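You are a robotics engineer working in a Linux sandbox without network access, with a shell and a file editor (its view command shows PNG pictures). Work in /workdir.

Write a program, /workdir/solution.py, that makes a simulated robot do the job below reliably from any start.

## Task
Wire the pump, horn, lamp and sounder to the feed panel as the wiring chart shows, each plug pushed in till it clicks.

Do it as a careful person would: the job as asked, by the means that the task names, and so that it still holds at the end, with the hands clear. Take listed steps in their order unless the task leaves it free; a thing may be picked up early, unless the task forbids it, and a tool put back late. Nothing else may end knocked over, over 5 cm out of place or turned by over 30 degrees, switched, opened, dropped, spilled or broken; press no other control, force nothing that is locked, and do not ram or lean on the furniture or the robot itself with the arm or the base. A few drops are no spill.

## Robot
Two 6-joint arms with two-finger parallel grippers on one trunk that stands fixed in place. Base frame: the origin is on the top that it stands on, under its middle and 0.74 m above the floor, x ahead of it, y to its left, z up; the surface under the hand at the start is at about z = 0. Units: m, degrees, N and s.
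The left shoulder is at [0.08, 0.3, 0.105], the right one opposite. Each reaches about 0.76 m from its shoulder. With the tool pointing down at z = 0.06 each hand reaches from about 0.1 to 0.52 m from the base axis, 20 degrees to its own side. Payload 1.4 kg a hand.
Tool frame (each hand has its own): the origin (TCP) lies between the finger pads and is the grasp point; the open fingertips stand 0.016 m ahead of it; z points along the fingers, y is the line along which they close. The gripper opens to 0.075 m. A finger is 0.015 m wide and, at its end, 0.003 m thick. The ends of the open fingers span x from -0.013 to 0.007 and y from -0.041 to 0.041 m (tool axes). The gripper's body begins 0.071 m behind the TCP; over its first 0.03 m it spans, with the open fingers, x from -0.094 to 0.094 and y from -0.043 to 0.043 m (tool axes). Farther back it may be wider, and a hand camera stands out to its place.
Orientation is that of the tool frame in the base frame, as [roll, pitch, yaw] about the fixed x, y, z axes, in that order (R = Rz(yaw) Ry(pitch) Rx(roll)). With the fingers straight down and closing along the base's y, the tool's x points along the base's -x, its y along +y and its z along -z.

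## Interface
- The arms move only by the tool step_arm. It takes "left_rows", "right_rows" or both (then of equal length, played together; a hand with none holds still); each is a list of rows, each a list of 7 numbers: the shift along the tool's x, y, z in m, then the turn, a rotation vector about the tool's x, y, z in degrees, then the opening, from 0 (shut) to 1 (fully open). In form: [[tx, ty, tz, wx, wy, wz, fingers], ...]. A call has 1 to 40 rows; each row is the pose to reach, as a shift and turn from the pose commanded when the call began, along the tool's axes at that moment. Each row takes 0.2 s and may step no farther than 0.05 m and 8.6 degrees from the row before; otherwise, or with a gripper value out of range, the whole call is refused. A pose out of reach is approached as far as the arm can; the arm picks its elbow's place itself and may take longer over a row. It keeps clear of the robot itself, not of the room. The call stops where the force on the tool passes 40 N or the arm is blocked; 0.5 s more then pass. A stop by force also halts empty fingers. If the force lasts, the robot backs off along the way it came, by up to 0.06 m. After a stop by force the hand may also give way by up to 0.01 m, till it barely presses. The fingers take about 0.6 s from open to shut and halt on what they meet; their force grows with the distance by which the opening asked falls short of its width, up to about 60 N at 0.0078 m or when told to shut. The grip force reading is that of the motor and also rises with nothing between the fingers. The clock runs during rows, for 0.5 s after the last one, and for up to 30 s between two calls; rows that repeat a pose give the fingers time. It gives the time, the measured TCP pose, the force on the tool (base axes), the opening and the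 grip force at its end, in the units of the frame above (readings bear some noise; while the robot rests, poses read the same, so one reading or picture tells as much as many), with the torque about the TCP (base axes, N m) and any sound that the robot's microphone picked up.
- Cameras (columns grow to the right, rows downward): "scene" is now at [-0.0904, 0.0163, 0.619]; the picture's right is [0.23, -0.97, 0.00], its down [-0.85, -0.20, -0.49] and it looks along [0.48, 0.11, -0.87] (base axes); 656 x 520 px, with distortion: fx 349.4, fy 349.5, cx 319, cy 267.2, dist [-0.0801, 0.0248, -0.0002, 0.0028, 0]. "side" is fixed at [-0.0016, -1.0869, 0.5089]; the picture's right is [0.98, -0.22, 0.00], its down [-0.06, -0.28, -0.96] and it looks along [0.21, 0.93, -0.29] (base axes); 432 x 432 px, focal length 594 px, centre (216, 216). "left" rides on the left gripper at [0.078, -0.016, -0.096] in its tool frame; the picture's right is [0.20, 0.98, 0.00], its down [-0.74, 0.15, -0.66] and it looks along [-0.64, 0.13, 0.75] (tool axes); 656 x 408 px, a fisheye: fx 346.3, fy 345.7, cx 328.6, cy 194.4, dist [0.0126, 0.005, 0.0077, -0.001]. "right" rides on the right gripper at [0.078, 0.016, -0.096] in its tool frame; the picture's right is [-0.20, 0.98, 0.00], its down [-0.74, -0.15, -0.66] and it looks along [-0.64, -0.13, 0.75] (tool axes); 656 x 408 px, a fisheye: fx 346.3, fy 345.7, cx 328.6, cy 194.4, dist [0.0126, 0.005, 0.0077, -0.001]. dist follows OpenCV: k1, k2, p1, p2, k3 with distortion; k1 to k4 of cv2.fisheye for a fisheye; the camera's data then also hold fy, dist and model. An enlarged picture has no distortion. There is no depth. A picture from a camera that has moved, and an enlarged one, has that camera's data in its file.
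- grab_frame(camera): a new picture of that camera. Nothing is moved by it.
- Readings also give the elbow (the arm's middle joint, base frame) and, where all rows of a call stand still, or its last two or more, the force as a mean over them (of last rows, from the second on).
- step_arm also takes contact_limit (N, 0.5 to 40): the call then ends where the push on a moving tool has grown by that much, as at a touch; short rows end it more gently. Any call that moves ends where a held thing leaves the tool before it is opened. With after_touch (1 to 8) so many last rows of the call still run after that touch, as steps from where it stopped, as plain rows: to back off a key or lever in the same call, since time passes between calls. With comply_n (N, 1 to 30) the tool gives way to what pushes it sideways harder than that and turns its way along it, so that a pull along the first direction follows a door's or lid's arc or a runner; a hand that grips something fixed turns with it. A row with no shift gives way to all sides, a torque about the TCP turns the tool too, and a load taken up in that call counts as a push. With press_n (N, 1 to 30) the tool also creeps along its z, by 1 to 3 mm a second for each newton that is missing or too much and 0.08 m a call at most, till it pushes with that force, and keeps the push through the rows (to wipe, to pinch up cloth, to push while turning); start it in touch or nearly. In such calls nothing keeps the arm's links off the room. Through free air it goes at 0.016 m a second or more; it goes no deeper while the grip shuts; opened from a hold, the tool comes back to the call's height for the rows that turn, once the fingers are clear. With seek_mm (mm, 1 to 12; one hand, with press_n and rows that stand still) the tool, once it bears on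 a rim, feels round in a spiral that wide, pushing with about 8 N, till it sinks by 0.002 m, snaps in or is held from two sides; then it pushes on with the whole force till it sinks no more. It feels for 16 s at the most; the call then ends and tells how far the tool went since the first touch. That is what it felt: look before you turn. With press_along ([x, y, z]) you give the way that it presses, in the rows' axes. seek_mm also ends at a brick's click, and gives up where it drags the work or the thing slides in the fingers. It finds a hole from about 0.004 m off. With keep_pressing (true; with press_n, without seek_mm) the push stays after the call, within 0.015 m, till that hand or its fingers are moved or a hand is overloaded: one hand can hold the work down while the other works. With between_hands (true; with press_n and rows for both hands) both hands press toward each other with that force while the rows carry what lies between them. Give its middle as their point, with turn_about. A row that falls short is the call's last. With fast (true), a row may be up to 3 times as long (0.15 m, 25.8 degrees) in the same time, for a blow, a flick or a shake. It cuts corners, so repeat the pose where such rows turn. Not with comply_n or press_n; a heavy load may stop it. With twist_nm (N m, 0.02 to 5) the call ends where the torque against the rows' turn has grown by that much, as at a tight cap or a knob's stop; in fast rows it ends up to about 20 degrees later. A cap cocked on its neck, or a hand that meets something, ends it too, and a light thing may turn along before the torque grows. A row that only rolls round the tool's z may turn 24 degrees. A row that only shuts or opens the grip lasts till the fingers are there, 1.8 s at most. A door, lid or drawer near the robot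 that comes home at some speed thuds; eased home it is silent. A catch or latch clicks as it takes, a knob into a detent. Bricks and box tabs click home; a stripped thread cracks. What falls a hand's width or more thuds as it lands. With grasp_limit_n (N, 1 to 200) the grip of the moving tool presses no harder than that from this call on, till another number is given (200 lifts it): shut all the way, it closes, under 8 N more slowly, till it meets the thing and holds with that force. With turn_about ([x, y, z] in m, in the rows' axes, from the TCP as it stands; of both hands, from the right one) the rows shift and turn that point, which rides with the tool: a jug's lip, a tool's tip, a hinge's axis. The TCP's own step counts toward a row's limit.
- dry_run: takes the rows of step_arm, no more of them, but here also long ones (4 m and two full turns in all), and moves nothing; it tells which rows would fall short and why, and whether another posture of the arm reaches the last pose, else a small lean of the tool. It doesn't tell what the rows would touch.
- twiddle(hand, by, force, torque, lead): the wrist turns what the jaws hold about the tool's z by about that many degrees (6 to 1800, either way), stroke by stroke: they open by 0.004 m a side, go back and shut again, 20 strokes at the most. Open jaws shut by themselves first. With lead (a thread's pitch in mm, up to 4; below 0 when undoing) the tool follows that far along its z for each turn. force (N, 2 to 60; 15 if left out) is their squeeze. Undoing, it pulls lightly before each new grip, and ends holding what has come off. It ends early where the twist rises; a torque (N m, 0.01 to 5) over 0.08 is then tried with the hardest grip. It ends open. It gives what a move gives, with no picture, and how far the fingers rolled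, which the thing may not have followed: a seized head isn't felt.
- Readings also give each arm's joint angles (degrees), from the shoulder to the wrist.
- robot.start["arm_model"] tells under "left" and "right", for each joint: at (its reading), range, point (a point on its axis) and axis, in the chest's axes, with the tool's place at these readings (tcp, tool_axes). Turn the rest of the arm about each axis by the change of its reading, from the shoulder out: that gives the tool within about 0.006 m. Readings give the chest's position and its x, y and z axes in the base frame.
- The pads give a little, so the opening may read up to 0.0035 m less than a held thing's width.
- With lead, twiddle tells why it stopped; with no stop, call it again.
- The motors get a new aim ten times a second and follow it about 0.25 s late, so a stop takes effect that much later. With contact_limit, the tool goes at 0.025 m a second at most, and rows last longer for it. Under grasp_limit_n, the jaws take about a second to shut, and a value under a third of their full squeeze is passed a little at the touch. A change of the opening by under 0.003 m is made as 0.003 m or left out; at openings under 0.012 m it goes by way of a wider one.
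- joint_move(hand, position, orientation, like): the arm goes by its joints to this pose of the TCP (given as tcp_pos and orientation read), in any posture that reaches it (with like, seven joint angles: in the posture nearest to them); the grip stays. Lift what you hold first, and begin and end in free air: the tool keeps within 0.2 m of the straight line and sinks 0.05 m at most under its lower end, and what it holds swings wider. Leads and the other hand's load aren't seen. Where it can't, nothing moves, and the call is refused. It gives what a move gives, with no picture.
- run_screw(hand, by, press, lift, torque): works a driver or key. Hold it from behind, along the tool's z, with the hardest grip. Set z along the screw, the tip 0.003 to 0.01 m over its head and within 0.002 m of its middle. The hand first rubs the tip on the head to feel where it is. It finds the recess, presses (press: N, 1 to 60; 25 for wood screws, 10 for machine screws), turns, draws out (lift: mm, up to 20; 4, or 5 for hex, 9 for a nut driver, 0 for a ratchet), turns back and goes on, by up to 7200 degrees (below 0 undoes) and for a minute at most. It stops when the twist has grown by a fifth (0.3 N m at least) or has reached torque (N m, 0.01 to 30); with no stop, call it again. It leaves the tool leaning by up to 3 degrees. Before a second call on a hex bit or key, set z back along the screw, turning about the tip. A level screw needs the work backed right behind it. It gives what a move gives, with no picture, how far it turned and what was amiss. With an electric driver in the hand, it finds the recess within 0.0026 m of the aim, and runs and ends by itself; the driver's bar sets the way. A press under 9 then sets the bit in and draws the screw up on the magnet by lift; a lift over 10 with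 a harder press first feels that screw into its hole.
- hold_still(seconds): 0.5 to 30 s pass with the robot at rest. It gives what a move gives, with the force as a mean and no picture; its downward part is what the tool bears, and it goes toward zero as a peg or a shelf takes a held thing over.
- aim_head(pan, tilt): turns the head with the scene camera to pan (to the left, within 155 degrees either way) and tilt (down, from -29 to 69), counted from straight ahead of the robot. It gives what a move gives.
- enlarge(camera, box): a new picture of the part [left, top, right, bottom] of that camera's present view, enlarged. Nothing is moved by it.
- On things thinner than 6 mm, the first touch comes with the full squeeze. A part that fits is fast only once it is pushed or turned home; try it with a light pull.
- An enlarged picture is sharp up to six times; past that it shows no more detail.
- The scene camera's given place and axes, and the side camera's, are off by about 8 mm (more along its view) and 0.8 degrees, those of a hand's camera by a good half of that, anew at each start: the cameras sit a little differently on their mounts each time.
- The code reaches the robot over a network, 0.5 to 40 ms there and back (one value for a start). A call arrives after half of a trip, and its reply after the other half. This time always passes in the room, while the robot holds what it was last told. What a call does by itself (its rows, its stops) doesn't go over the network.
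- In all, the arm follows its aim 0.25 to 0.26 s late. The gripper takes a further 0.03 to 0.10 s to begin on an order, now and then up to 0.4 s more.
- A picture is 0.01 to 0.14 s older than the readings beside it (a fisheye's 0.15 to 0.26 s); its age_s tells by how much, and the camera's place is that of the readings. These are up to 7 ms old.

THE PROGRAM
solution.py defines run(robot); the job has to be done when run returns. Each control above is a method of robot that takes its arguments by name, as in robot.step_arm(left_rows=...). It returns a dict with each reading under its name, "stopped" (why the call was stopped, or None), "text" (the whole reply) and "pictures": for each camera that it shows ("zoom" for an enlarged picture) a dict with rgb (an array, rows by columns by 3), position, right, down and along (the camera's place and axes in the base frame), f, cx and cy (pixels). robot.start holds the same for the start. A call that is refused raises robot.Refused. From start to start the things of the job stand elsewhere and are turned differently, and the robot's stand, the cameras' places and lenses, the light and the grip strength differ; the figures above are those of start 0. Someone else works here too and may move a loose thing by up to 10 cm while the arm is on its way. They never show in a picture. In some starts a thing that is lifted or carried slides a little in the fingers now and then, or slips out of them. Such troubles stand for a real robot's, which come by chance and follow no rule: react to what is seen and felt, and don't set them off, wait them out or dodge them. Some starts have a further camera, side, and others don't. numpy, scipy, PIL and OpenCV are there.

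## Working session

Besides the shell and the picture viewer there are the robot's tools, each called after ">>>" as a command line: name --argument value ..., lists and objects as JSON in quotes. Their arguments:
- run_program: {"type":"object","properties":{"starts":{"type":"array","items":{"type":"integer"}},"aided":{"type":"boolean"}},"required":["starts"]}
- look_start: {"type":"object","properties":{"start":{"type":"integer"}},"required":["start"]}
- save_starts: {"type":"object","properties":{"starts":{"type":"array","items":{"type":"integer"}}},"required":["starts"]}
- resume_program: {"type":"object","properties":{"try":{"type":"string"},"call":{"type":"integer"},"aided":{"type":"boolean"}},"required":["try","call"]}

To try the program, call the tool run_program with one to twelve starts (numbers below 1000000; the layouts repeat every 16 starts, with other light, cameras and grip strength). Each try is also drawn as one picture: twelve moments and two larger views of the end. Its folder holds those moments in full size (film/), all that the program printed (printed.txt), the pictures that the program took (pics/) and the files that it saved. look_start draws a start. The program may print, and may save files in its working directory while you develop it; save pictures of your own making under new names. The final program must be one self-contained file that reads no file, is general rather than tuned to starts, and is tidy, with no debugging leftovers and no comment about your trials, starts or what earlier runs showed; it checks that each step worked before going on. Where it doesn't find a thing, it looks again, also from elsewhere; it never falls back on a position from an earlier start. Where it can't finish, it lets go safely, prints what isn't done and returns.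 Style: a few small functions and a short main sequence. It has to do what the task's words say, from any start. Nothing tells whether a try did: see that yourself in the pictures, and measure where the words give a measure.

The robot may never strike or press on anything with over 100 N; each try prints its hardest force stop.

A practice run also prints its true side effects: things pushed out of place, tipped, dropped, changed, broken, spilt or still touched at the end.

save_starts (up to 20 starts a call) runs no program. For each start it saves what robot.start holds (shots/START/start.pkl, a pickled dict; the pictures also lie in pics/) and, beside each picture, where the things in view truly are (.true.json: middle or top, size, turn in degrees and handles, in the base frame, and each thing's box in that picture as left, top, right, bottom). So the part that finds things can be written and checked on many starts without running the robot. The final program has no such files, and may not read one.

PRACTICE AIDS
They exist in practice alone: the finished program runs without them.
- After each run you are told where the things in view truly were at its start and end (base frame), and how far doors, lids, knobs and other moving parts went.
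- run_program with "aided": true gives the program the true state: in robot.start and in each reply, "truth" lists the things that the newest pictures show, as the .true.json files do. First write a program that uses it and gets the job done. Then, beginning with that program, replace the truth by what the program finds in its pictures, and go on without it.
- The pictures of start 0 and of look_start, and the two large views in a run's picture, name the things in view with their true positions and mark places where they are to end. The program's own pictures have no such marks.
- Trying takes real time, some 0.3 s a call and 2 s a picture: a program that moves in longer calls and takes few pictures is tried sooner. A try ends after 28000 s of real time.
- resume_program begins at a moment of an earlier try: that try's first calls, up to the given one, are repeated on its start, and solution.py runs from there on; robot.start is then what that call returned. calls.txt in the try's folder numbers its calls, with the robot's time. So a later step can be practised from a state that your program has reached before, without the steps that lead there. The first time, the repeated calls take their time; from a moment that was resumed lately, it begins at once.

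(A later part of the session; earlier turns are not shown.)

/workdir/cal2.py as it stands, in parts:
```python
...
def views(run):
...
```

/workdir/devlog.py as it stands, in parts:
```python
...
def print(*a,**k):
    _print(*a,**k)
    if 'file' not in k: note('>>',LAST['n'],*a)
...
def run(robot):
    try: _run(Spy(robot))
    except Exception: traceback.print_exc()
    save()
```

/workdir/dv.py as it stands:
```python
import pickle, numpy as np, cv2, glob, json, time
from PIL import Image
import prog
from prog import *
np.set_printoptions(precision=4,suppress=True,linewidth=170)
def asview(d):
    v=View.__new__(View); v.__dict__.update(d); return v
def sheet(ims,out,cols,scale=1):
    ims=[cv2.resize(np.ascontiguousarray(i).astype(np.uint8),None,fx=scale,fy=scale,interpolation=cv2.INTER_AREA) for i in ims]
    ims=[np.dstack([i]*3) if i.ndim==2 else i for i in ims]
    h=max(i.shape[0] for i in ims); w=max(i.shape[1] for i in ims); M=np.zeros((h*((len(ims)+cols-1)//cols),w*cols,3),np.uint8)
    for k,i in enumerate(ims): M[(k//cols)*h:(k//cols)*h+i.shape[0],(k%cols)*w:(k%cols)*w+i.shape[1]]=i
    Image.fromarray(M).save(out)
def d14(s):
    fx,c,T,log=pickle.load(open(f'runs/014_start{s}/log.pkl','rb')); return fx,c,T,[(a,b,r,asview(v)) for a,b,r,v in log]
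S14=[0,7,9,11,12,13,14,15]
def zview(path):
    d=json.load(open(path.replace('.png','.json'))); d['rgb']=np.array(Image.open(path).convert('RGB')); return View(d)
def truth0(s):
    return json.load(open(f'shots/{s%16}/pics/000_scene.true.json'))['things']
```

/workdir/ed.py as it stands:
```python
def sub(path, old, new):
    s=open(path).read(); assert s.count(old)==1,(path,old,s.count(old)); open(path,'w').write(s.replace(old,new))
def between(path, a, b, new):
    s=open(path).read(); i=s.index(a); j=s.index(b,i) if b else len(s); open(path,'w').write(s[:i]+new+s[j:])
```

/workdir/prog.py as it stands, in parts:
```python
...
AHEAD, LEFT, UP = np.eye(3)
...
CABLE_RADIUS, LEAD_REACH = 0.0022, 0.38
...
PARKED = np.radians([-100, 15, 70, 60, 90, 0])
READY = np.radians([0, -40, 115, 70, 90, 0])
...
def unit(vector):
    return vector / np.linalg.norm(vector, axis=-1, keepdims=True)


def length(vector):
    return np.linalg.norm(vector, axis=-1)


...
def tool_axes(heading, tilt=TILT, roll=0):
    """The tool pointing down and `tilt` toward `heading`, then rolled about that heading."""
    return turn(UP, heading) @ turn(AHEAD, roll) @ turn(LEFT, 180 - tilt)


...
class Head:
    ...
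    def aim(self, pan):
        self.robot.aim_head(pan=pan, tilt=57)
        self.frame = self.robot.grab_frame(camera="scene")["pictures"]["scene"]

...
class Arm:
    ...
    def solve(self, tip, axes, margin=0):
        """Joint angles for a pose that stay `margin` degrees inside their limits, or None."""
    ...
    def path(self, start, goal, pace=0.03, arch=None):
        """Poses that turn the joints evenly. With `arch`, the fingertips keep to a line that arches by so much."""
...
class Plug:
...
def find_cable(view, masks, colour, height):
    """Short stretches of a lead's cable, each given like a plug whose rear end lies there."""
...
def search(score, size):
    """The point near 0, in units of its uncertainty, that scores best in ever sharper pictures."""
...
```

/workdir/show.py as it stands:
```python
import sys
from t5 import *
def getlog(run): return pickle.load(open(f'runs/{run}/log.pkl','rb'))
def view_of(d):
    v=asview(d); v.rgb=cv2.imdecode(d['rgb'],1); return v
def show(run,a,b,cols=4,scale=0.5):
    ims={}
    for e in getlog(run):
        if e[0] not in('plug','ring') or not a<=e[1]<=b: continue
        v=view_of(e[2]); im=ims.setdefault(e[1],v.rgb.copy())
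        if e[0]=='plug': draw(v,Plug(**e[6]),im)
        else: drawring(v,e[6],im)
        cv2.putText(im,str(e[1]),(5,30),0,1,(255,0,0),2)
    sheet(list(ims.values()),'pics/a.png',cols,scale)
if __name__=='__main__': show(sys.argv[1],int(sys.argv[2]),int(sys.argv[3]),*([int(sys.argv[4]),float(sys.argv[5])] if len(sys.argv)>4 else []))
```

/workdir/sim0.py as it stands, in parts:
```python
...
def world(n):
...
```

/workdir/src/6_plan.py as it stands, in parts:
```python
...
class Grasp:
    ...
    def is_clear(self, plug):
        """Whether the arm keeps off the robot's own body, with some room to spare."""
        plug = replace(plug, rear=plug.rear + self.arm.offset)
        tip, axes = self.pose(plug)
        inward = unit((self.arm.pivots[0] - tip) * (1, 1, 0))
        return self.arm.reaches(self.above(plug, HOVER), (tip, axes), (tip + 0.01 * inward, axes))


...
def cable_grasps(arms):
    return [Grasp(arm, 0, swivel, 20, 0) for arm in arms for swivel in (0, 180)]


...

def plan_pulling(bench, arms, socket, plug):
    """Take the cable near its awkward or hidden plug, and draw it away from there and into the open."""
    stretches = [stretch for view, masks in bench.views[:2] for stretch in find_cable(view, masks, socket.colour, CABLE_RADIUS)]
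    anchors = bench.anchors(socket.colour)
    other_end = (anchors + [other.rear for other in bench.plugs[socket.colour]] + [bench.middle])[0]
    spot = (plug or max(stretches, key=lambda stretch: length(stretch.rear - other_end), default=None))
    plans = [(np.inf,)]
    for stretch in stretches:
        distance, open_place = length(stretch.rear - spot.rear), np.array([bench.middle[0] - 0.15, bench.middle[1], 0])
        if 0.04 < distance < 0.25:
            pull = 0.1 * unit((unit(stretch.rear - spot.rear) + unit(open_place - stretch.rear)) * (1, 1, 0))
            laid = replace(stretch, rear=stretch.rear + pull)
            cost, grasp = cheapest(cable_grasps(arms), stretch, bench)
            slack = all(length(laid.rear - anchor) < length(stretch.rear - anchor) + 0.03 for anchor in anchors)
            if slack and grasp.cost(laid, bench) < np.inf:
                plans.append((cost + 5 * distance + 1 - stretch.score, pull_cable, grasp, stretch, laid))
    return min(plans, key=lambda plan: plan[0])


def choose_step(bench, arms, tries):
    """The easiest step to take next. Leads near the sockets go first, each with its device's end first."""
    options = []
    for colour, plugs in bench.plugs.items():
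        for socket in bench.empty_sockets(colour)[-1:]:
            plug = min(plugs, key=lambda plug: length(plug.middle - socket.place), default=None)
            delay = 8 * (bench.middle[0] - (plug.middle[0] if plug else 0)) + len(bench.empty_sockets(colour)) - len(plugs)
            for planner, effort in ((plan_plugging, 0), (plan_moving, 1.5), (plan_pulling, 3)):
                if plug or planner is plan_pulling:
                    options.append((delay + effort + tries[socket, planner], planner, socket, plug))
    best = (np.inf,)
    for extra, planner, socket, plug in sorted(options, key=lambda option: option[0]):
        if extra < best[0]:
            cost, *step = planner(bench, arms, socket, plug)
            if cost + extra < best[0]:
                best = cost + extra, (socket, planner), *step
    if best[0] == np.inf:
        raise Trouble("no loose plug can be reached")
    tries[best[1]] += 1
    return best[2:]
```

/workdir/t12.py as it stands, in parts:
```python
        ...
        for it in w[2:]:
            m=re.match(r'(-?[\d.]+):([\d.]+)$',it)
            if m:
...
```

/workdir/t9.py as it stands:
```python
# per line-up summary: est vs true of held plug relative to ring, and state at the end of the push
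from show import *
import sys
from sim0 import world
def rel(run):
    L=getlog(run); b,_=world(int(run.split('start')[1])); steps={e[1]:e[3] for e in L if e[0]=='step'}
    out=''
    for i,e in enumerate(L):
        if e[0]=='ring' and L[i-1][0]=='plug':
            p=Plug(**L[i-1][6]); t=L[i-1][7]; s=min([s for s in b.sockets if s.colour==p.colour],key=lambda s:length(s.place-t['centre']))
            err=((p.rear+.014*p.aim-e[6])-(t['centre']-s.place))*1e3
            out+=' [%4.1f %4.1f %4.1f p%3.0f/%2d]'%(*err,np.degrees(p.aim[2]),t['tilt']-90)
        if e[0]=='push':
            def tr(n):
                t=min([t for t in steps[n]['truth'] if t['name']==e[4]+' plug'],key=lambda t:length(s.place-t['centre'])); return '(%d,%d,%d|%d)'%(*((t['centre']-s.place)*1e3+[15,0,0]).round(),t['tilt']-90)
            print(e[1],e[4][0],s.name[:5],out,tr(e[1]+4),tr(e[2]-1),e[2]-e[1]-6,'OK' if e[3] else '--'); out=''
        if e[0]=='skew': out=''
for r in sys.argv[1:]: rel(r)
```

>>> run_program --starts '[15,3]' --aided true

```text
start 15: the program ran to its end; ended at 170 s after 154 calls; force stops 0; side effects: none; picture: runs/023_start15/film.png
truly, at the start (base frame, m): orange lead middle [0.27, 0.074, 0.003]; orange plug middle [0.281, 0.319, 0.008], turned -2.0 degrees; orange plug middle [0.261, -0.17, 0.008], turned 178.0 degrees; grey lead middle [0.132, 0.011, 0.003]; grey plug middle [0.14, 0.256, 0.008], turned -2.0 degrees; grey plug middle [0.125, -0.233, 0.008], turned 178.0 degrees; brown lead middle [0.299, -0.146, 0.003]; brown plug middle [0.342, 0.095, 0.008], turned -10.0 degrees; brown plug middle [0.256, -0.387, 0.008], turned 170.0 degrees; purple lead middle [0.226, 0.026, 0.003]; purple plug middle [0.232, 0.271, 0.008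], turned -1.0 degrees; purple plug middle [0.22, -0.218, 0.008], turned 178.0 degrees; yellow fuse middle [0.36, -0.465, 0.022], turned -90.0 degrees; red fuse middle [0.36, -0.505, 0.022], turned -90.0 degrees; blue fuse middle [0.36, -0.545, 0.022], turned -90.0 degrees; fuse rack middle [0.36, -0.545, 0.011], turned 0.0 degrees
truly, at the end (base frame, m): orange lead middle [0.247, 0.023, 0.01]; orange plug middle [0.36, 0.16, 0.034], turned 92.0 degrees; orange plug middle [0.262, -0.207, 0.007], turned 1.0 degrees; grey lead middle [0.132, 0.011, 0.003]; grey plug middle [0.14, 0.256, 0.008], turned -2.0 degrees; grey plug middle [0.125, -0.233, 0.008], turned 178.0 degrees; brown lead middle [0.299, -0.146, 0.003]; brown plug middle [0.342, 0.095, 0.008], turned -10.0 degrees; brown plug middle [0.256, -0.387, 0.008], turned 170.0 degrees; purple lead middle [0.226, 0.026, 0.003]; purple plug middle [0.232, 0.271, 0.008], turned -2.0 degrees; purple plug middle [0.22, -0.218, 0.008], turned 179.0 degrees; deck wash pump middle [0.122, 0.73, 0.065], turned -90.0 degrees; new blue valve middle [0.005, 0.56, 0.013], turned -90.0 degrees; new red valve middle [0.075, 0.56, 0.013], turned -90.0 degrees; white rocker switch middle [0.19, -0.615, 0.017], turned -98.0 degrees
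Traceback (most recent call last):
  File "solution.py", line 1234, in run
    try: _run(Spy(robot))
         ~~~~^^^^^^^^^^^^
  File "solution.py", line 1172, in run
    wire_up(head, arms, sockets)
    ~~~~~~~^^^^^^^^^^^^^^^^^^^^^
  File "solution.py", line 1160, in wire_up
    action, grasp, *targets = choose_step(bench, arms, tries)
                              ~~~~~~~~~~~^^^^^^^^^^^^^^^^^^^^
  File "solution.py", line 1217, in choose_step
    t=_time.time(); st=_cs(bench,arms,tries); g,p,q=st[1:]
                       ~~~^^^^^^^^^^^^^^^^^^
  File "solution.py", line 916, in choose_step
    cost, *step = planner(bench, arms, socket, plug)
                  ~~~~~~~^^^^^^^^^^^^^^^^^^^^^^^^^^^
  File "solution.py", line 898, in plan_pulling
    if slack and grasp.cost(laid, bench) < np.inf:
                 ^^^^^^^^^^
AttributeError: 'NoneType' object has no attribute 'cost'

start 3: the program ran to its end; ended at 355 s after 373 calls; force stops 0; side effects: none; picture: runs/023_start3/film.png
truly, at the start (base frame, m): orange lead middle [0.29, -0.145, 0.004]; orange plug middle [0.25, 0.089, 0.007], turned 24.0 degrees; orange plug middle [0.261, -0.385, 0.007], turned 168.0 degrees; grey lead middle [0.188, -0.131, 0.003]; grey plug middle [0.219, 0.112, 0.008], turned -7.0 degrees; grey plug middle [0.157, -0.374, 0.008], turned 173.0 degrees; brown lead middle [0.36, 0.059, 0.003]; brown plug middle [0.358, 0.303, 0.008], turned 0.0 degrees; brown plug middle [0.362, -0.186, 0.008], turned -180.0 degrees; purple lead middle [0.244, -0.063, 0.004]; purple plug middle [0.229, 0.182, 0.007], turned 3.0 degrees; purple plug middle [0.264, -0.307, 0.007], turned -176.0 degrees; yellow fuse middle [0.41, -0.465, 0.022], turned -90.0 degrees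; red fuse middle [0.41, -0.505, 0.022], turned -90.0 degrees; blue fuse middle [0.41, -0.545, 0.022], turned -90.0 degrees; fuse rack middle [0.41, -0.545, 0.011], turned 0.0 degrees
truly, at the end (base frame, m): orange lead middle [0.29, -0.145, 0.004]; orange plug middle [0.25, 0.089, 0.007], turned 24.0 degrees; orange plug middle [0.261, -0.385, 0.007], turned 168.0 degrees; grey lead middle [0.241, -0.096, 0.01]; grey plug middle [0.218, 0.121, 0.007], turned 163.0 degrees; grey plug middle [0.41, -0.22, 0.034], turned 83.0 degrees; brown lead middle [0.315, 0.116, 0.014]; brown plug middle [0.41, 0.28, 0.034], turned -91.0 degrees; brown plug middle [0.41, -0.054, 0.034], turned 59.0 degrees; purple lead middle [0.244, -0.063, 0.004]; purple plug middle [0.229, 0.182, 0.007], turned 3.0 degrees; purple plug middle [0.264, -0.307, 0.007], turned -176.0 degrees; deck wash pump middle [0.172, 0.73, 0.065], turned -90.0 degrees; new blue valve middle [0.055, 0.56, 0.013], turned -90.0 degrees; white rocker switch middle [0.24, -0.615, 0.017], turned -98.0 degrees; blue rocker switch middle [0.24, -0.557, 0.017], turned -94.0 degrees
Traceback (most recent call last):
  File "solution.py", line 1234, in run
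    try: _run(Spy(robot))
         ~~~~^^^^^^^^^^^^
  File "solution.py", line 1172, in run
    wire_up(head, arms, sockets)
    ~~~~~~~^^^^^^^^^^^^^^^^^^^^^
  File "solution.py", line 1160, in wire_up
    action, grasp, *targets = choose_step(bench, arms, tries)
                              ~~~~~~~~~~~^^^^^^^^^^^^^^^^^^^^
  File "solution.py", line 1217, in choose_step
    t=_time.time(); st=_cs(bench,arms,tries); g,p,q=st[1:]
                       ~~~^^^^^^^^^^^^^^^^^^
  File "solution.py", line 916, in choose_step
    cost, *step = planner(bench, arms, socket, plug)
                  ~~~~~~~^^^^^^^^^^^^^^^^^^^^^^^^^^^
  File "solution.py", line 898, in plan_pulling
    if slack and grasp.cost(laid, bench) < np.inf:
                 ^^^^^^^^^^
AttributeError: 'NoneType' object has no attribute 'cost'
```

```bash
cd /workdir; cut -c1-170 runs/023_start15/dev.txt; cut -c1-170 runs/023_start3/dev.txt | grep -v "fit" ; python t9.py 023_start3 2>&1 | tail -5
```

```text
[('o', array([392.,  50.,  35.])), ('o', array([393., 171.,  35.])), ('g', array([391.,   0.,  35.])), ('g', array([ 387., -219.,   35.])), ('b', array([390., -49.,  35.]
DO 56 plug_in orange left (0.0055, -10, 35, 0) [299.6 337.7   7.4] 82 -> the device of row 1 15s dry-0 T111
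  fit 60 orange 0.57 moved [  1.7  11.6 -11. ] hd 87.6 pitch -0.6 | est-true [ 1.9 -3.6 -2.9] 88 0
  fit 63 orange 0.61 moved [-1.9  2.   1.1] hd 87.7 pitch -0.6 | est-true [-0.  -1.6 -1.8] 88 0
  fit 67 orange 0.61 moved [-0.2  0.7  0.7] hd 87.7 pitch -0.6 | est-true [-0.2 -0.9 -1.1] 88 0
  fit 73 orange 0.56 moved [-0.5  0.5 -0. ] hd 87.9 pitch -0.2 | est-true [-0.8 -0.4 -1. ] 88 0
  fit 79 orange 0.53 moved [ 0.4  0.9 -0.5] hd 2.1 pitch -23.1 | est-true [-1.  -7.3  1.5] 3 -25
  skew 83 [1.7 2.3 0.2]
  ring 84 0.67 moved [ 2.2 -0.1 -1.3] at [377.9 154.7  38.5]
  ring 89 0.26 moved [-1.1 -1.8  1.2] at [376.8 152.9  39.7]
  ring 92 0.22 moved [ 0.2  1.  -0.2] at [377.1 153.9  39.5]
   # 101 ['heard: snap'] None
  PUSH 92 4 True
[('o', array([426.,  37.,  35.])), ('o', array([425., 155.,  35.])), ('g', array([427., -11.,  35.])), ('g', array([ 429., -227.,   35.])), ('b', array([427., -59.,  35.]
DO 44 plug_in brown left (0.0055, -10, 35, 0) [358.  300.3   7.4] 90 -> the device of row 3 4s dry-0 T99
  skew 69 [-2.7  0.5  2.5]
  ring 70 0.67 moved [10.7  0.9 -5.8] at [428.8 282.7  32.5]
  ring 75 0.26 moved [-0.9 -0.   1.5] at [428.  282.7  34. ]
  ring 78 0.18 moved [ 0.2 -0.3 -0.6] at [428.1 282.4  33.3]
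   # 87 ['heard: snap'] None
  PUSH 78 4 True
DO 97 plug_in brown left (0.0055, 0, 35, 0) [ 346.3 -116.1    7.4] -67 -> feed 3 4s dry-0 T241
  skew 124 [-0.7  1.4  2.8]
  ring 125 0.66 moved [ 3.7  0.3 -2. ] at [425.4 -57.   37.4]
  ring 130 0.21 moved [ 0.5 -0.2 -0.3] at [425.9 -57.2  37.1]
  ring 133 0.21 moved [ 0.3  0.4 -0.1] at [426.1 -56.8  37. ]
   # 142 ['heard: snap'] None
  PUSH 133 4 True
DO 203 move_plug grey right (0.018, 0, 10, 0) [ 158.8 -386.5    7.4] -98 -> [ 203.2 -416.3    7.4] -78 34s dry-42 T391
DO 258 plug_in grey right (0.0055, 0, 35, 0) [ 208.  -408.3    7.4] -75 -> the device of row 2 12s dry-56 T484
  skew 285 [0.7 2.  0.1]
  ring 286 0.66 moved [-0.1 -0.   0.2] at [ 429.8 -220.6   33.7]
  ring 291 0.33 moved [-0.1  2.6  1.5] at [ 429.7 -218.    35.2]
  ring 294 0.22 moved [ 0.1 -0.8 -0.8] at [ 429.9 -218.8   34.4]
   # 302 ['heard: snap'] None
  PUSH 294 3 True
                           ~~~^^^
  File "/workdir/t9.py", line 16, in rel
    print(e[1],e[4][0],s.name[:5],out,tr(e[1]+4),tr(e[2]-1),e[2]-e[1]-6,'OK' if e[3] else '--'); out=''
                       ^
UnboundLocalError: cannot access local variable 's' where it is not associated with a value
```

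```bash
cd /workdir; python - <<'E'
from ed import *
P='src/6_plan.py'
between(P,'def plan_pulling','def choose_step','''def plan_pulling(bench, arms, socket, plug):
    """Take the cable near its awkward or hidden plug, and draw it away from there and into the open."""
    stretches = [stretch for view, masks in bench.views[:2] for stretch in find_cable(view, masks, socket.colour, CABLE_RADIUS)]
    anchors, open_place = bench.anchors(socket.colour), bench.middle - 0.15 * AHEAD
    other_end = (anchors + [bench.middle])[0]
    spot = plug or max(stretches, key=lambda stretch: length(stretch.rear - other_end), default=None)
    plans = []
    for stretch in stretches:
        distance = length(stretch.rear - spot.rear)
        if 0.04 < distance < 0.25:
            pull = 0.1 * unit((unit(stretch.rear - spot.rear) + unit(open_place - stretch.rear)) * (1, 1, 0))
            laid = replace(stretch, rear=stretch.rear + pull)
            if all(length(laid.rear - anchor) < length(stretch.rear - anchor) + 0.03 for anchor in anchors):
                plans += [(grasp.cost(stretch, bench) + 5 * distance + 1 - stretch.score, grasp, stretch, laid)
                          for grasp in cable_grasps(arms)]
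    for cost, grasp, stretch, laid in sorted(plans, key=lambda plan: plan[0]):
        if max(cost, grasp.cost(laid, bench)) < np.inf and grasp.is_clear(stretch) and grasp.is_clear(laid):
            return cost, pull_cable, grasp, stretch, laid
    return (np.inf,)


''')
E
cat > t9.py <<'E'
# per push: true state at the first contact and at the end; in-hand estimate against truth
from show import *
import sys
from sim0 import world
def rel(run):
    L=getlog(run); b,_=world(int(run.split('start')[1])); steps={e[1]:e[3] for e in L if e[0]=='step'}
    for i,e in enumerate(L):
        if e[0]=='plug': p=Plug(**e[6]); t=e[7]
        if e[0]=='push' and t:
            def near(n):
                T=[t for t in steps[n]['truth'] if t['name']==e[4]+' plug']
                return min(((t,s) for t in T for s in b.sockets if s.colour==e[4]),key=lambda ts:length(ts[1].place-ts[0]['centre'])+(ts[1] in done))
            def tr(n):
                t,s=near(n); return '(%d,%d,%d|%d)'%(*((t['centre']-s.place)*1e3+[15,0,0]).round(),t['tilt']-90)
            done=getattr(rel,'done',[]) if getattr(rel,'run','')==run else []; s=near(e[1]+4)[1]
            print(run[4:],e[1],e[4][0],s.name[:5],'%.2f p%.0f/%d'%(p.score,np.degrees(np.arcsin(p.aim[2])),t['tilt']-90),tr(e[1]+3),tr(e[1]+5),tr(e[2]-1),e[2]-e[1]-6,'OK' if e[3] else '--')
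            rel.run=run; rel.done=done+[s]*bool(e[3])
for r in sys.argv[1:]: rel(r)
E
python t9.py 023_start3 023_start15; ./mk.sh devlog.py
```

```text
start3 78 b pump 0.46 p-22/-23 (-14,1,-1|0) (-9,0,-1|0) (-1,0,-1|0) 4 OK
start3 133 b feed3 0.45 p-22/-23 (-17,1,-1|1) (-11,1,-2|1) (0,0,-2|2) 4 OK
start3 294 g lamp 0.57 p-22/-24 (-13,1,-2|0) (-10,0,-1|0) (0,0,-1|0) 3 OK
start15 92 o horn 0.53 p-23/-25 (-13,0,-2|0) (-9,0,-1|0) (0,0,-1|1) 4 OK
```

>>> run_program --starts '[15,3,8,14,10,0]' --aided true

```text
start 15: the program ran to its end; ended at 1205 s after 970 calls; force stops 0; side effects: none; picture: runs/024_start15/film.png
truly, at the start (base frame, m): orange lead middle [0.27, 0.074, 0.003]; orange plug middle [0.281, 0.319, 0.008], turned -2.0 degrees; orange plug middle [0.261, -0.17, 0.008], turned 178.0 degrees; grey lead middle [0.132, 0.011, 0.003]; grey plug middle [0.14, 0.256, 0.008], turned -2.0 degrees; grey plug middle [0.125, -0.233, 0.008], turned 178.0 degrees; brown lead middle [0.299, -0.146, 0.003]; brown plug middle [0.342, 0.095, 0.008], turned -10.0 degrees; brown plug middle [0.256, -0.387, 0.008], turned 170.0 degrees; purple lead middle [0.226, 0.026, 0.003]; purple plug middle [0.232, 0.271, 0.008], turned -1.0 degrees; purple plug middle [0.22, -0.218, 0.008], turned 178.0 degrees; yellow fuse middle [0.36, -0.465, 0.022], turned -90.0 degrees; red fuse middle [0.36, -0.505, 0.022], turned -90.0 degrees; blue fuse middle [0.36, -0.545, 0.022], turned -90.0 degrees; fuse rack middle [0.36, -0.545, 0.011], turned 0.0 degrees
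truly, at the end (base frame, m): orange lead middle [0.237, 0.09, 0.01]; orange plug middle [0.36, 0.16, 0.034], turned 92.0 degrees; orange plug middle [0.359, 0.042, 0.033], turned 82.0 degrees; grey lead middle [0.227, 0.205, 0.012]; grey plug middle [0.26, -0.012, 0.016], turned -23.0 degrees; brown lead middle [0.265, 0.117, 0.015]; brown plug middle [0.359, 0.28, 0.034], turned -90.0 degrees; brown plug middle [0.36, -0.054, 0.034], turned -88.0 degrees; purple lead middle [0.243, -0.217, 0.015]; purple plug middle [0.36, -0.102, 0.034], turned -92.0 degrees; purple plug middle [0.36, -0.34, 0.034], turned -90.0 degrees; deck wash pump middle [0.122, 0.73, 0.065], turned -90.0 degrees; new blue valve middle [0.005, 0.56, 0.013], turned -90.0 degrees; new red valve middle [0.075, 0.56, 0.013], turned -90.0 degrees; white rocker switch middle [0.19, -0.615, 0.017], turned -98.0 degrees; green scrap tray middle [0.195, 0.54, 0.013], turned -90.0 degrees
Starting afresh: the purple plug cannot be made out.
Giving up: no loose plug can be reached.
Not done: grey plug in feed 2, grey plug in the device of row 2

start 3: the program ran to its end; ended at 612 s after 695 calls; force stops 0; side effects: none; picture: runs/024_start3/film.png
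truly, at the start (base frame, m): orange lead middle [0.29, -0.145, 0.004]; orange plug middle [0.25, 0.089, 0.007], turned 24.0 degrees; orange plug middle [0.261, -0.385, 0.007], turned 168.0 degrees; grey lead middle [0.188, -0.131, 0.003]; grey plug middle [0.219, 0.112, 0.008], turned -7.0 degrees; grey plug middle [0.157, -0.374, 0.008], turned 173.0 degrees; brown lead middle [0.36, 0.059, 0.003]; brown plug middle [0.358, 0.303, 0.008], turned 0.0 degrees; brown plug middle [0.362, -0.186, 0.008], turned -180.0 degrees; purple lead middle [0.244, -0.063, 0.004]; purple plug middle [0.229, 0.182, 0.007], turned 3.0 degrees; purple plug middle [0.264, -0.307, 0.007], turned -176.0 degrees; yellow fuse middle [0.41, -0.465, 0.022], turned -90.0 degrees; red fuse middle [0.41, -0.505, 0.022], turned -90.0 degrees; blue fuse middle [0.41, -0.545, 0.022], turned -90.0 degrees; fuse rack middle [0.41, -0.545, 0.011], turned 0.0 degrees
truly, at the end (base frame, m): orange lead middle [0.322, -0.229, 0.004]; orange plug middle [0.248, -0.002, 0.007], turned 24.0 degrees; orange plug middle [0.31, -0.464, 0.007], turned 157.0 degrees; grey lead middle [0.289, -0.118, 0.016]; grey plug middle [0.409, -0.007, 0.034], turned -88.0 degrees; grey plug middle [0.41, -0.22, 0.034], turned -89.0 degrees; brown lead middle [0.315, 0.115, 0.014]; brown plug middle [0.41, 0.28, 0.034], turned -90.0 degrees; brown plug middle [0.41, -0.054, 0.034], turned -87.0 degrees; purple lead middle [0.294, -0.223, 0.015]; purple plug middle [0.41, -0.102, 0.034], turned -91.0 degrees; purple plug middle [0.41, -0.34, 0.034], turned -88.0 degrees; deck wash pump middle [0.172, 0.73, 0.065], turned -90.0 degrees; new blue valve middle [0.055, 0.56, 0.013], turned -90.0 degrees; white rocker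 switch middle [0.24, -0.615, 0.017], turned -98.0 degrees; blue rocker switch middle [0.24, -0.557, 0.017], turned -94.0 degrees
Giving up: no loose plug can be reached.
Not done: orange plug in feed 1, orange plug in the device of row 1

start 8: the program ran to its end; ended at 2634 s after 1293 calls; force stops 0; side effects: none; picture: runs/024_start8/film.png
truly, at the start (base frame, m): orange lead middle [0.249, -0.018, 0.005]; orange plug middle [0.299, 0.22, 0.007], turned -7.0 degrees; orange plug middle [0.195, -0.256, 0.007], turned 170.0 degrees; grey lead middle [0.12, -0.098, 0.003]; grey plug middle [0.113, 0.147, 0.008], turned 2.0 degrees; grey plug middle [0.128, -0.343, 0.008], turned -178.0 degrees; brown lead middle [0.261, 0.055, 0.007]; brown plug middle [0.251, 0.298, 0.007], turned -173.0 degrees; brown plug middle [0.261, -0.188, 0.007], turned 1.0 degrees; purple lead middle [0.226, 0.148, 0.005]; purple plug middle [0.172, 0.387, 0.007], turned -167.0 degrees; purple plug middle [0.293, -0.087, 0.008], turned 32.0 degrees; yellow fuse middle [0.31, -0.415, 0.022], turned -90.0 degrees; red fuse middle [0.31, -0.455, 0.022], turned -90.0 degrees; blue fuse middle [0.31, -0.495, 0.022], turned -90.0 degrees; fuse rack middle [0.31, -0.495, 0.011], turned 0.0 degrees
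truly, at the end (base frame, m): orange lead middle [0.199, 0.104, 0.018]; orange plug middle [0.31, 0.21, 0.034], turned 90.0 degrees; orange plug middle [0.307, 0.092, 0.034], turned 91.0 degrees; grey lead middle [0.085, -0.104, 0.004]; grey plug middle [0.109, 0.138, 0.007], turned 170.0 degrees; grey plug middle [0.12, -0.342, 0.007], turned 22.0 degrees; brown lead middle [0.23, 0.141, 0.013]; brown plug middle [0.309, 0.329, 0.034], turned -88.0 degrees; brown plug middle [0.308, -0.003, 0.033], turned 82.0 degrees; purple lead middle [0.192, -0.168, 0.017]; purple plug middle [0.31, -0.052, 0.034], turned 88.0 degrees; purple plug middle [0.31, -0.29, 0.034], turned 91.0 degrees; deck wash pump middle [0.072, 0.78, 0.065], turned -90.0 degrees; new red valve middle [0.025, 0.61, 0.013], turned -90.0 degrees; new blue valve middle [-0.045, 0.61, 0.013], turned -90.0 degrees; green scrap tray middle [0.145, 0.59, 0.013], turned -90.0 degrees
Starting afresh: the right arm fell short of its aim.
Starting afresh: the right arm fell short of its aim.
Starting afresh: the purple plug cannot be made out.
Starting afresh: the purple plug cannot be made out.
Starting afresh: the purple plug cannot be made out.
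Giving up: no loose plug can be reached.
Not done: grey plug in feed 2, grey plug in the device of row 2

start 14: the program ran to its end; ended at 1053 s after 1278 calls; force stops 0; side effects: none; picture: runs/024_start14/film.png
truly, at the start (base frame, m): orange lead middle [0.3, 0.022, 0.015]; orange plug middle [0.295, 0.265, 0.007], turned -180.0 degrees; orange plug middle [0.33, -0.213, 0.062], turned -37.0 degrees; grey lead middle [0.131, -0.091, 0.003]; grey plug middle [0.097, 0.151, 0.008], turned 8.0 degrees; grey plug middle [0.166, -0.333, 0.008], turned -172.0 degrees; brown lead middle [0.27, -0.095, 0.003]; brown plug middle [0.237, 0.148, 0.008], turned 7.0 degrees; brown plug middle [0.304, -0.337, 0.008], turned 5.0 degrees; purple lead middle [0.165, 0.114, 0.003]; purple plug middle [0.172, 0.358, 0.008], turned -2.0 degrees; purple plug middle [0.158, -0.131, 0.008], turned 178.0 degrees; yellow fuse middle [0.31, -0.415, 0.022], turned -90.0 degrees; red fuse middle [0.31, -0.455, 0.022], turned -90.0 degrees; blue fuse middle [0.31, -0.495, 0.022], turned -90.0 degrees; fuse rack middle [0.31, -0.495, 0.011], turned 0.0 degrees
truly, at the end (base frame, m): orange lead middle [0.2, 0.104, 0.015]; orange plug middle [0.31, 0.21, 0.034], turned -90.0 degrees; orange plug middle [0.308, 0.091, 0.034], turned 94.0 degrees; grey lead middle [0.189, -0.067, 0.017]; grey plug middle [0.31, 0.044, 0.034], turned -93.0 degrees; grey plug middle [0.31, -0.17, 0.034], turned -88.0 degrees; brown lead middle [0.238, -0.171, 0.003]; brown plug middle [0.194, 0.066, 0.008], turned 0.0 degrees; brown plug middle [0.338, -0.391, 0.008], turned 30.0 degrees; purple lead middle [0.194, -0.17, 0.014]; purple plug middle [0.31, -0.052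, 0.034], turned -92.0 degrees; purple plug middle [0.31, -0.29, 0.034], turned 75.0 degrees; deck wash pump middle [0.072, 0.78, 0.065], turned -90.0 degrees; new blue valve middle [-0.045, 0.61, 0.013], turned -90.0 degrees; new red valve middle [0.025, 0.61, 0.013], turned -90.0 degrees; green scrap tray middle [0.145, 0.59, 0.013], turned -90.0 degrees
Starting afresh: the right arm fell short of its aim.
Giving up: no loose plug can be reached.
Not done: brown plug in feed 3, brown plug in the device of row 3

start 10: the program ran to its end; ended at 734 s after 808 calls; force stops 0; side effects: none; picture: runs/024_start10/film.png
truly, at the start (base frame, m): orange lead middle [0.294, 0.034, 0.007]; orange plug middle [0.335, 0.276, 0.007], turned -9.0 degrees; orange plug middle [0.263, -0.21, 0.007], turned 173.0 degrees; grey lead middle [0.141, 0.239, 0.003]; grey plug middle [0.204, 0.475, 0.008], turned -15.0 degrees; grey plug middle [0.079, 0.002, 0.008], turned 165.0 degrees; brown lead middle [0.322, 0.133, 0.004]; brown plug middle [0.292, 0.375, 0.007], turned 6.0 degrees; brown plug middle [0.322, -0.11, 0.007], turned 168.0 degrees; purple lead middle [0.261, 0.239, 0.003]; purple plug middle [0.258, 0.483, 0.008], turned 1.0 degrees; purple plug middle [0.265, -0.006, 0.008], turned -179.0 degrees; yellow fuse middle [0.36, -0.315, 0.022], turned -90.0 degrees; red fuse middle [0.36, -0.355, 0.022], turned -90.0 degrees; blue fuse middle [0.36, -0.395, 0.022], turned -90.0 degrees; fuse rack middle [0.36, -0.395, 0.011], turned 0.0 degrees
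truly, at the end (base frame, m): orange lead middle [0.233, 0.253, 0.019]; orange plug middle [0.359, 0.31, 0.034], turned -91.0 degrees; orange plug middle [0.359, 0.192, 0.034], turned -89.0 degrees; grey lead middle [0.141, 0.239, 0.003]; grey plug middle [0.204, 0.475, 0.008], turned -15.0 degrees; grey plug middle [0.079, 0.002, 0.008], turned 165.0 degrees; brown lead middle [0.265, 0.263, 0.013]; brown plug middle [0.36, 0.43, 0.034], turned -91.0 degrees; brown plug middle [0.36, 0.096, 0.034], turned -89.0 degrees; purple lead middle [0.243, -0.07, 0.013]; purple plug middle [0.36, 0.048, 0.033], turned 94.0 degrees; purple plug middle [0.36, -0.19, 0.034], turned 84.0 degrees; green scrap tray middle [0.195, 0.69, 0.013], turned -90.0 degrees; white rocker switch middle [0.19, -0.465, 0.017], turned -98.0 degrees; blue rocker switch middle [0.19, -0.407, 0.017], turned -94.0 degrees; green rocker switch middle [0.268, -0.465, 0.017], turned -86.0 degrees
Starting afresh: the fingers did not get round the orange plug.
Starting afresh: the purple plug cannot be made out.
Giving up: no loose plug can be reached.
Not done: grey plug in feed 2, grey plug in the device of row 2

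start 0: the program ran to its end; ended at 1181 s after 920 calls; force stops 0; side effects: none; picture: runs/024_start0/film.png
truly, at the start (base frame, m): orange lead middle [0.323, 0.043, 0.003]; orange plug middle [0.355, 0.285, 0.008], turned -8.0 degrees; orange plug middle [0.291, -0.2, 0.008], turned 173.0 degrees; grey lead middle [0.177, 0.077, 0.003]; grey plug middle [0.183, 0.322, 0.008], turned -2.0 degrees; grey plug middle [0.17, -0.168, 0.008], turned 179.0 degrees; brown lead middle [0.391, 0.05, 0.003]; brown plug middle [0.398, 0.294, 0.008], turned -2.0 degrees; brown plug middle [0.385, -0.195, 0.008], turned 179.0 degrees; purple lead middle [0.234, 0.084, 0.003]; purple plug middle [0.234, 0.329, 0.008], turned 0.0 degrees; purple plug middle [0.234, -0.16, 0.008], turned -180.0 degrees; yellow fuse middle [0.41, -0.315, 0.022], turned -90.0 degrees; red fuse middle [0.41, -0.355, 0.022], turned -90.0 degrees; blue fuse middle [0.41, -0.395, 0.022], turned -90.0 degrees; fuse rack middle [0.41, -0.395, 0.011], turned 0.0 degrees
truly, at the end (base frame, m): orange lead middle [0.32, 0.181, 0.018]; orange plug middle [0.409, 0.309, 0.034], turned 93.0 degrees; orange plug middle [0.407, 0.191, 0.034], turned 93.0 degrees; grey lead middle [0.311, 0.053, 0.041]; grey plug middle [0.408, 0.143, 0.034], turned 85.0 degrees; grey plug middle [0.409, -0.07, 0.034], turned 70.0 degrees; brown lead middle [0.391, 0.05, 0.003]; brown plug middle [0.398, 0.294, 0.008], turned -2.0 degrees; brown plug middle [0.385, -0.195, 0.008], turned 179.0 degrees; purple lead middle [0.293, -0.062, 0.015]; purple plug middle [0.41, 0.048, 0.034], turned 93.0 degrees; purple plug middle [0.41, -0.19, 0.034], turned 89.0 degrees; new blue valve middle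 [0.055, 0.71, 0.013], turned -90.0 degrees; deck wash pump middle [0.172, 0.88, 0.065], turned -90.0 degrees; green scrap tray middle [0.245, 0.69, 0.013], turned -90.0 degrees; white rocker switch middle [0.24, -0.465, 0.017], turned -98.0 degrees
Starting afresh: the socket's ring is not in view.
Giving up: no loose plug can be reached.
Not done: brown plug in feed 3, brown plug in the device of row 3
```

```bash
cd /workdir; cat > do.sh <<'E'
#!/bin/bash
for r in "$@"; do echo "== $r"; grep -E "^(DO|>>|  PUSH|  NOT)|pop|stopp|thud" runs/$r/dev.txt | sed -E 's/the device of row /D/; s/0\.0055, //; s/\.[0-9]? +/ /g; s/ +/ /g; s/ 7\.?4?\]/]/g; s/Starting afresh: //' | awk '{ if ($1=="PUSH") printf " P%s%s", $3, ($4=="True"?"":"!"); else printf "\n%s", $0 } END {print ""}' | cut -c1-150; done
E
chmod +x do.sh; ./do.sh 024_start{15,3,8,14,10,0}
```

```text
== 024_start15

DO 56 plug_in orange left (-10, 35, 0) [299 337] 82 -> D1 14s dry-0 T110 P4
DO 157 plug_in orange left (10, 35, 0) [ 270 -204] -83 -> feed 1 37s dry-19 T272 P4
DO 271 pull_cable brown right (0, 0, 20, 0) [330 -70 2.2] 78 -> [ 239 -112 2.2] 78 41s dry-42 T442
DO 311 move_plug brown right (0.004, 0, 40, 0) [312 42] 53 -> [314 -0] -7 8s dry-42 T516
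DO 349 plug_in brown left (-10, 35, -8) [299 25] 38 -> D3 5s dry-42 T638 P4
DO 406 plug_in brown left (10, 35, 0) [197 -97] -83 -> feed 3 6s dry-45 T791 P5
DO 471 move_plug purple right (0.018, 0, 10, 0) [ 230 -214] -90 -> [ 289 -240] -50 8s dry-45 T935
DO 507 plug_in purple right (0, 35, 0) [ 289 -258] -60 -> D4 5s dry-45 T1037 P3
DO 594 plug_in purple right (0, 35, 0) [250 45] 75 -> feed 4 10s dry-54 T1255
>> 609 the purple plug cannot be made out.
DO 632 pull_cable purple right (0, 0, 20, 0) [236 14 2.2] 66 -> [231 -85 2.2] 66 15s dry-63 T1338
DO 665 plug_in purple right (0, 35, 0) [247 -55] 53 -> feed 4 4s dry-63 T1422 P4
DO 736 pull_cable grey right (0, 0, 20, 0) [145 -51 2.2] 78 -> [204 29 2.2] 78 17s dry-78 T1551
DO 797 pull_cable grey right (0, 0, 20, 0) [173 -76 2.2] 78 -> [224 9 2.2] 78 26s dry-106 T1646
DO 886 pull_cable grey right (0, 0, 20, 0) [221 9 2.2] 78 -> [305 64 2.2] 78 33s dry-146 T1837
>> 970 Giving up: no loose plug can be reached.
>> 970 Not done: grey plug in feed 2, grey plug in D2
== 024_start3

DO 44 plug_in brown left (-10, 35, 0) [357 300] 90 -> D3 4s dry-0 T104 P4
DO 98 plug_in brown left (0, 35, 0) [ 346 -114] -67 -> feed 3 4s dry-0 T234 P5
DO 220 plug_in purple right (20, 35, 0) [ 267 -317] -83 -> D4 46s dry-60 T408 P3
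DO 291 plug_in purple right (-10, 35, 0) [229 30] 90 -> feed 4 14s dry-76 T555 P4
DO 391 move_plug grey right (0.011, 0, 10, 0) [ 161 -386] -98 -> [ 203 -415] -78 36s dry-117 T718
DO 445 plug_in grey right (0, 35, 0) [ 209 -411] -75 -> D2 13s dry-131 T819 P4
DO 513 plug_in grey right (0, 35, 0) [225 111] 75 -> feed 2 13s dry-145 T953 P4
DO 611 pull_cable orange left (0, 180, 20, 0) [289 5 2.2] 108 -> [288 -94 2.2] 108 30s dry-188 T1105
>> 695 Giving up: no loose plug can be reached.
>> 695 Not done: orange plug in feed 1, orange plug in D1
== 024_start8

DO 88 move_plug brown left (0.011, 0, 10, -12) [252 304] 98 -> [248 362] 58 17s dry-13 T199
DO 146 plug_in brown left (0, 28, 0) [243 330] 60 -> D3 6s dry-14 T386 P3
DO 237 plug_in brown left (10, 35, 0) [252 -76] -83 -> feed 3 15s dry-27 T639 P5
DO 317 plug_in orange right (0, 35, -8) [295 240] 68 -> D1 11s dry-27 T877 P5
DO 399 move_plug purple left (0.004, 0, 25, 0) [275 -86] -67 -> [ 253 -109] -27 9s dry-30 T1112
DO 505 plug_in orange left (10, 35, 0) [ 183 -197] -90 -> feed 1 39s dry-80 T1327 P4
DO 623 pull_cable purple left (0, 180, 20, 0) [219 53 2.2] 114 -> [143 118 2.2] 114 34s dry-125 T1560
 # 646 ['heard: pop'] None
 NOT SHOWN feed 3 brown
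DO 687 move_plug brown left (0.011, 0, 25, 0) [230 51] -8 -> [230 12] -48 8s dry-125 T1767
DO 744 plug_in brown left (0, 35, 0) [238 14] -30 -> feed 3 5s dry-125 T1943 P7
DO 823 move_plug purple left (0.011, 0, 25, 0) [221 -64] -75 -> [234 -84] -15 7s dry-125 T2159
DO 882 plug_in purple right (20, 28, 0) [ 238 -107] -60 -> D4 6s dry-125 T2350 P4
DO 954 plug_in purple right (0, 35, 0) [208 128] 75 -> feed 4 5s dry-126 T2592
>> 975 the right arm fell short of its aim.
DO 1006 move_plug purple right (0.018, 0, 25, 0) [205 95] 68 -> [205 -25] 68 6s dry-126 T2782
>> 1027 the right arm fell short of its aim.
DO 1058 plug_in purple right (0, 35, 0) [191 47] 60 -> feed 4 6s dry-126 T2953
>> 1062 the purple plug cannot be made out.
DO 1095 plug_in purple right (0, 35, 0) [191 47] 60 -> feed 4 13s dry-131 T3064
>> 1099 the purple plug cannot be made out.
DO 1132 move_plug purple right (0.004, 0, 25, 0) [191 47] 60 -> [187 -12] 60 13s dry-136 T3174
>> 1149 the purple plug cannot be made out.
DO 1176 pull_cable purple right (0, 0, 20, 0) [167 16 2.2] 66 -> [137 -78 2.2] 66 7s dry-137 T3317
DO 1225 plug_in purple right (0, 35, 0) [167 -38] 45 -> feed 4 5s dry-137 T3471 P4
>> 1293 Giving up: no loose plug can be reached.
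>> 1293 Not done: grey plug in feed 2, grey plug in D2
== 024_start14

DO 119 plug_in orange left (-20, 28, -8) [287 267] 90 -> D1 45s dry-69 T152 P3
DO 270 plug_in orange left (0, 35, 8) [ 294 -176] -60 -> feed 1 64s dry-150 T335 P3
DO 363 pull_cable brown left (0, 180, 20, 0) [234 58 2.2] 102 -> [181 -26 2.2] 102 27s dry-181 T487
DO 454 pull_cable purple left (0, 180, 20, 0) [131 -52 2.2] 108 -> [136 47 2.2] 108 38s dry-222 T609
DO 532 move_plug purple left (0.004, 0, 25, 0) [163 -19] -67 -> [233 -72] -27 30s dry-256 T731
DO 570 plug_in purple right (0, 28, 0) [222 -77] -38 -> D4 4s dry-256 T837 P3
DO 627 plug_in purple right (-10, 35, 0) [138 99] 90 -> feed 4 6s dry-260 T983
>> 649 the right arm fell short of its aim.
DO 752 pull_cable purple right (0, 0, 20, 0) [119 9 2.2] 78 -> [190 -60 2.2] 78 49s dry-330 T1217
DO 785 plug_in purple right (0, 35, 0) [213 -13] 53 -> feed 4 4s dry-330 T1309 P5
DO 899 move_plug grey left (0.011, 0, 40, -22) [ 157 -332] -75 -> [ 183 -212] -75 42s dry-385 T1478
DO 940 plug_in grey left (0, 35, 0) [ 183 -213] -60 -> D2 5s dry-385 T1564 P4
DO 1058 pull_cable grey left (0, 180, 20, 0) [ 97 105 2.2] 102 -> [136 13 2.2] 102 45s dry-447 T1726
DO 1138 move_plug grey right (0.011, 0, 10, 0) [116 134] 75 -> [203 134] 75 32s dry-486 T1845
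DO 1176 plug_in grey right (0, 35, 8) [209 128] 53 -> feed 2 3s dry-486 T1926 P5
>> 1278 Giving up: no loose plug can be reached.
>> 1278 Not done: brown plug in feed 3, brown plug in D3
== 024_start10

DO 46 plug_in brown left (0, 35, 0) [291 367] 98 -> D3 5s dry-0 T111 P4
DO 101 plug_in brown left (0, 35, 0) [315 41] -75 -> feed 3 5s dry-0 T259 P4
DO 212 move_plug orange left (0.018, 0, 25, 0) [277 252] 60 -> [307 252] 60 37s dry-52 T426
>> 226 the fingers did not get round the orange plug.
DO 293 move_plug orange left (0.018, 0, 25, 0) [279 259] 68 -> [305 229] 68 40s dry-106 T523
DO 338 plug_in orange left (0, 35, 0) [305 239] 60 -> D1 11s dry-116 T616 P3
DO 474 plug_in purple left (20, 35, 0) [244 -14] -98 -> D4 58s dry-193 T821 P5
DO 533 plug_in orange left (0, 35, 0) [278 -93] -75 -> feed 1 6s dry-195 T979 P3
DO 622 plug_in purple right (-10, 35, 0) [243 226] 90 -> feed 4 25s dry-224 T1129
>> 640 the purple plug cannot be made out.
DO 686 pull_cable purple right (0, 0, 20, 0) [242 130 2.2] 78 -> [205 37 2.2] 78 26s dry-256 T1208
DO 722 plug_in purple right (0, 35, 0) [213 135] 68 -> feed 4 6s dry-258 T1297 P5
>> 808 Giving up: no loose plug can be reached.
>> 808 Not done: grey plug in feed 2, grey plug in D2
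== 024_start0

DO 48 plug_in orange left (-10, 35, 0) [352 269] 82 -> D1 7s dry-0 T112 P4
DO 113 plug_in orange left (0, 35, 0) [ 274 -102] -75 -> feed 1 11s dry-9 T251 P4
DO 202 plug_in grey left (10, 35, 0) [ 167 -184] -90 -> D2 26s dry-42 T405 P5
DO 293 plug_in grey right (-20, 35, 0) [176 290] 98 -> feed 2 30s dry-78 T561 P5
DO 387 pull_cable purple left (0, 180, 20, 0) [224 -51 2.2] 102 -> [233 47 2.2] 102 27s dry-113 T725
DO 454 pull_cable purple left (0, 180, 20, 0) [238 51 2.2] 102 -> [256 149 2.2] 102 32s dry-134 T853
DO 533 pull_cable purple left (0, 180, 20, 0) [267 97 2.2] 102 -> [266 197 2.2] 102 41s dry-173 T994
DO 581 move_plug purple left (0.011, 0, 25, 0) [304 117] -75 -> [333 78] 25 9s dry-173 T1107
DO 622 plug_in purple right (0, 35, 0) [354 46] -15 -> D4 1s dry-173 T1236 P4
DO 725 plug_in purple right (-20, 35, 0) [249 203] 98 -> feed 4 23s dry-204 T1473
>> 755 the socket's ring is not in view.
DO 795 move_plug purple left (0.011, 0, 10, 0) [263 187] 82 -> [351 32] 42 6s dry-208 T1684
DO 851 plug_in purple left (0, 35, 0) [368 45] 15 -> feed 4 1s dry-208 T1878 P4
>> 920 Giving up: no loose plug can be reached.
>> 920 Not done: brown plug in feed 3, brown plug in D3
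```

```bash
cd /workdir; cat > t16.py <<'E'
from show import *
import re
C=Counter()
for r in sys.argv[1:]:
    for e in getlog(r):
        if e[0]=='dry':
            t=e[2]; k=re.sub(r'-?[\d.]+','N',t)[:230]; C[k]+=1; ex=t
for k,v in C.most_common(12): print(v,repr(k))
print(ex)
E
python t16.py 024_start{15,3,8,14,10,0}
```

```text
713 'left hand would fall short: row N (row N: joint N at its end (N is at the shoulder); short by N m and N degrees; another posture of the arm reaches the last pose)'
697 'right hand would fall short: row N (row N: joint N at its end (N is at the shoulder); short by N m and N degrees; another posture of the arm reaches the last pose)'
41 'left hand would fall short: row N, N, N (row N: joint N at its end (N is at the shoulder); short by N m and N degrees; no clear posture reaches the last pose from here)'
23 'right hand would fall short: row N (row N: joint N, N at its end (N is at the shoulder); short by N m and N degrees; another posture of the arm reaches the last pose)'
22 "left hand would fall short: row N (row N: the arm would meet the robot's body; short by N m and N degrees; another posture of the arm reaches the last pose)"
21 'left hand would fall short: row N (row N: joint N, N at its end (N is at the shoulder); short by N m and N degrees; another posture of the arm reaches the last pose)'
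18 'left hand would fall short: row N, N, N (row N: joint N at its end (N is at the shoulder); short by N m and N degrees; no clear posture reaches the last pose from here; it does with the tool turned by [N, N, N] degrees about the b'
16 "right hand would fall short: row N (row N: the arm would meet the robot's body; short by N m and N degrees; another posture of the arm reaches the last pose)"
8 'right hand would fall short: row N, N, N (row N: joint N at its end (N is at the shoulder); short by N m and N degrees; no clear posture reaches the last pose from here; it does with the tool turned by [N, N, N] degrees about the '
5 "left hand would fall short: row N, N (row N: the arm would meet the robot's body; short by N m and N degrees; another posture of the arm reaches the last pose)"
3 'left hand would fall short: row N, N (row N: joint N at its end (N is at the shoulder); short by N m and N degrees; no clear posture reaches the last pose from here; it does with the tool turned by [N, N, N] degrees about the base'
2 "left hand would fall short: row N (row N: the arm can't take that pose from this posture; short by N m and N degrees; another posture of the arm reaches the last pose)"
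right hand would fall short: row 21 (row 21: joint 4 at its end (1 is at the shoulder); short by 0.025 m and 264.0 degrees; another posture of the arm reaches the last pose)
```

```bash
cd /workdir; cat > t16.py <<'E'
from show import *
import re
C=Counter()
for r in sys.argv[1:]:
    for e in getlog(r):
        if e[0]=='dry':
            m=re.search(r'\(row (\d+): (.*?)(?: \(1 is.*?\))?; short by ([\d.]+) m and ([\d.]+)',e[2]); C[m[2][:22],int(m[1]),round(float(m[3]),2),int(round(float(m[4]),-1))]+=1
for k,v in C.most_common(24): print(v,k)
E
python t16.py 024_start{15,3,8,14,10,0}; python - <<'E'
import sys; sys.path.insert(0,'/workdir')
from sim0 import *
b,arms=world(3); a=arms[0]
print(len(a.path(PARKED,READY,0.09)))
for hd in (0,60,90,-90):
    g=a.solve(np.array([.25,.1,.1]),tool_axes(hd,20)); print(hd,None if g is None else (np.degrees(g).round(),len(a.path(READY,g,0.06,0.04))))
E
```

```text
87 ('joint 4 at its end', 20, 0.02, 250)
75 ('joint 4 at its end', 22, 0.02, 260)
71 ('joint 4 at its end', 21, 0.02, 260)
69 ('joint 4 at its end', 20, 0.02, 260)
62 ('joint 4 at its end', 21, 0.02, 250)
62 ('joint 4 at its end', 19, 0.02, 250)
55 ('joint 4 at its end', 20, 0.02, 240)
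55 ('joint 4 at its end', 21, 0.02, 240)
52 ('joint 4 at its end', 19, 0.02, 260)
51 ('joint 4 at its end', 18, 0.02, 250)
48 ('joint 4 at its end', 22, 0.02, 270)
44 ('joint 4 at its end', 20, 0.02, 270)
43 ('joint 4 at its end', 19, 0.01, 240)
35 ('joint 4 at its end', 22, 0.02, 280)
33 ('joint 4 at its end', 18, 0.02, 260)
31 ('joint 4 at its end', 20, 0.01, 230)
27 ('joint 4 at its end', 20, 0.02, 230)
25 ('joint 4 at its end', 21, 0.02, 230)
25 ('joint 4 at its end', 22, 0.02, 250)
24 ('joint 4 at its end', 23, 0.02, 260)
23 ('joint 4 at its end', 22, 0.02, 240)
21 ('joint 4 at its end', 21, 0.01, 220)
21 ('joint 4 at its end', 19, 0.02, 280)
19 ('joint 4, 6 at its end', 21, 0.02, 230)
10
0 (array([ 49.,  -5., 110.,  61., 105.,  47.]), 12)
60 (array([ 49.,   4., 102.,  82., 109., 110.]), 20)
90 None
-90 (array([ 44.,  -5., 111.,  60.,  76., -44.]), 12)
```

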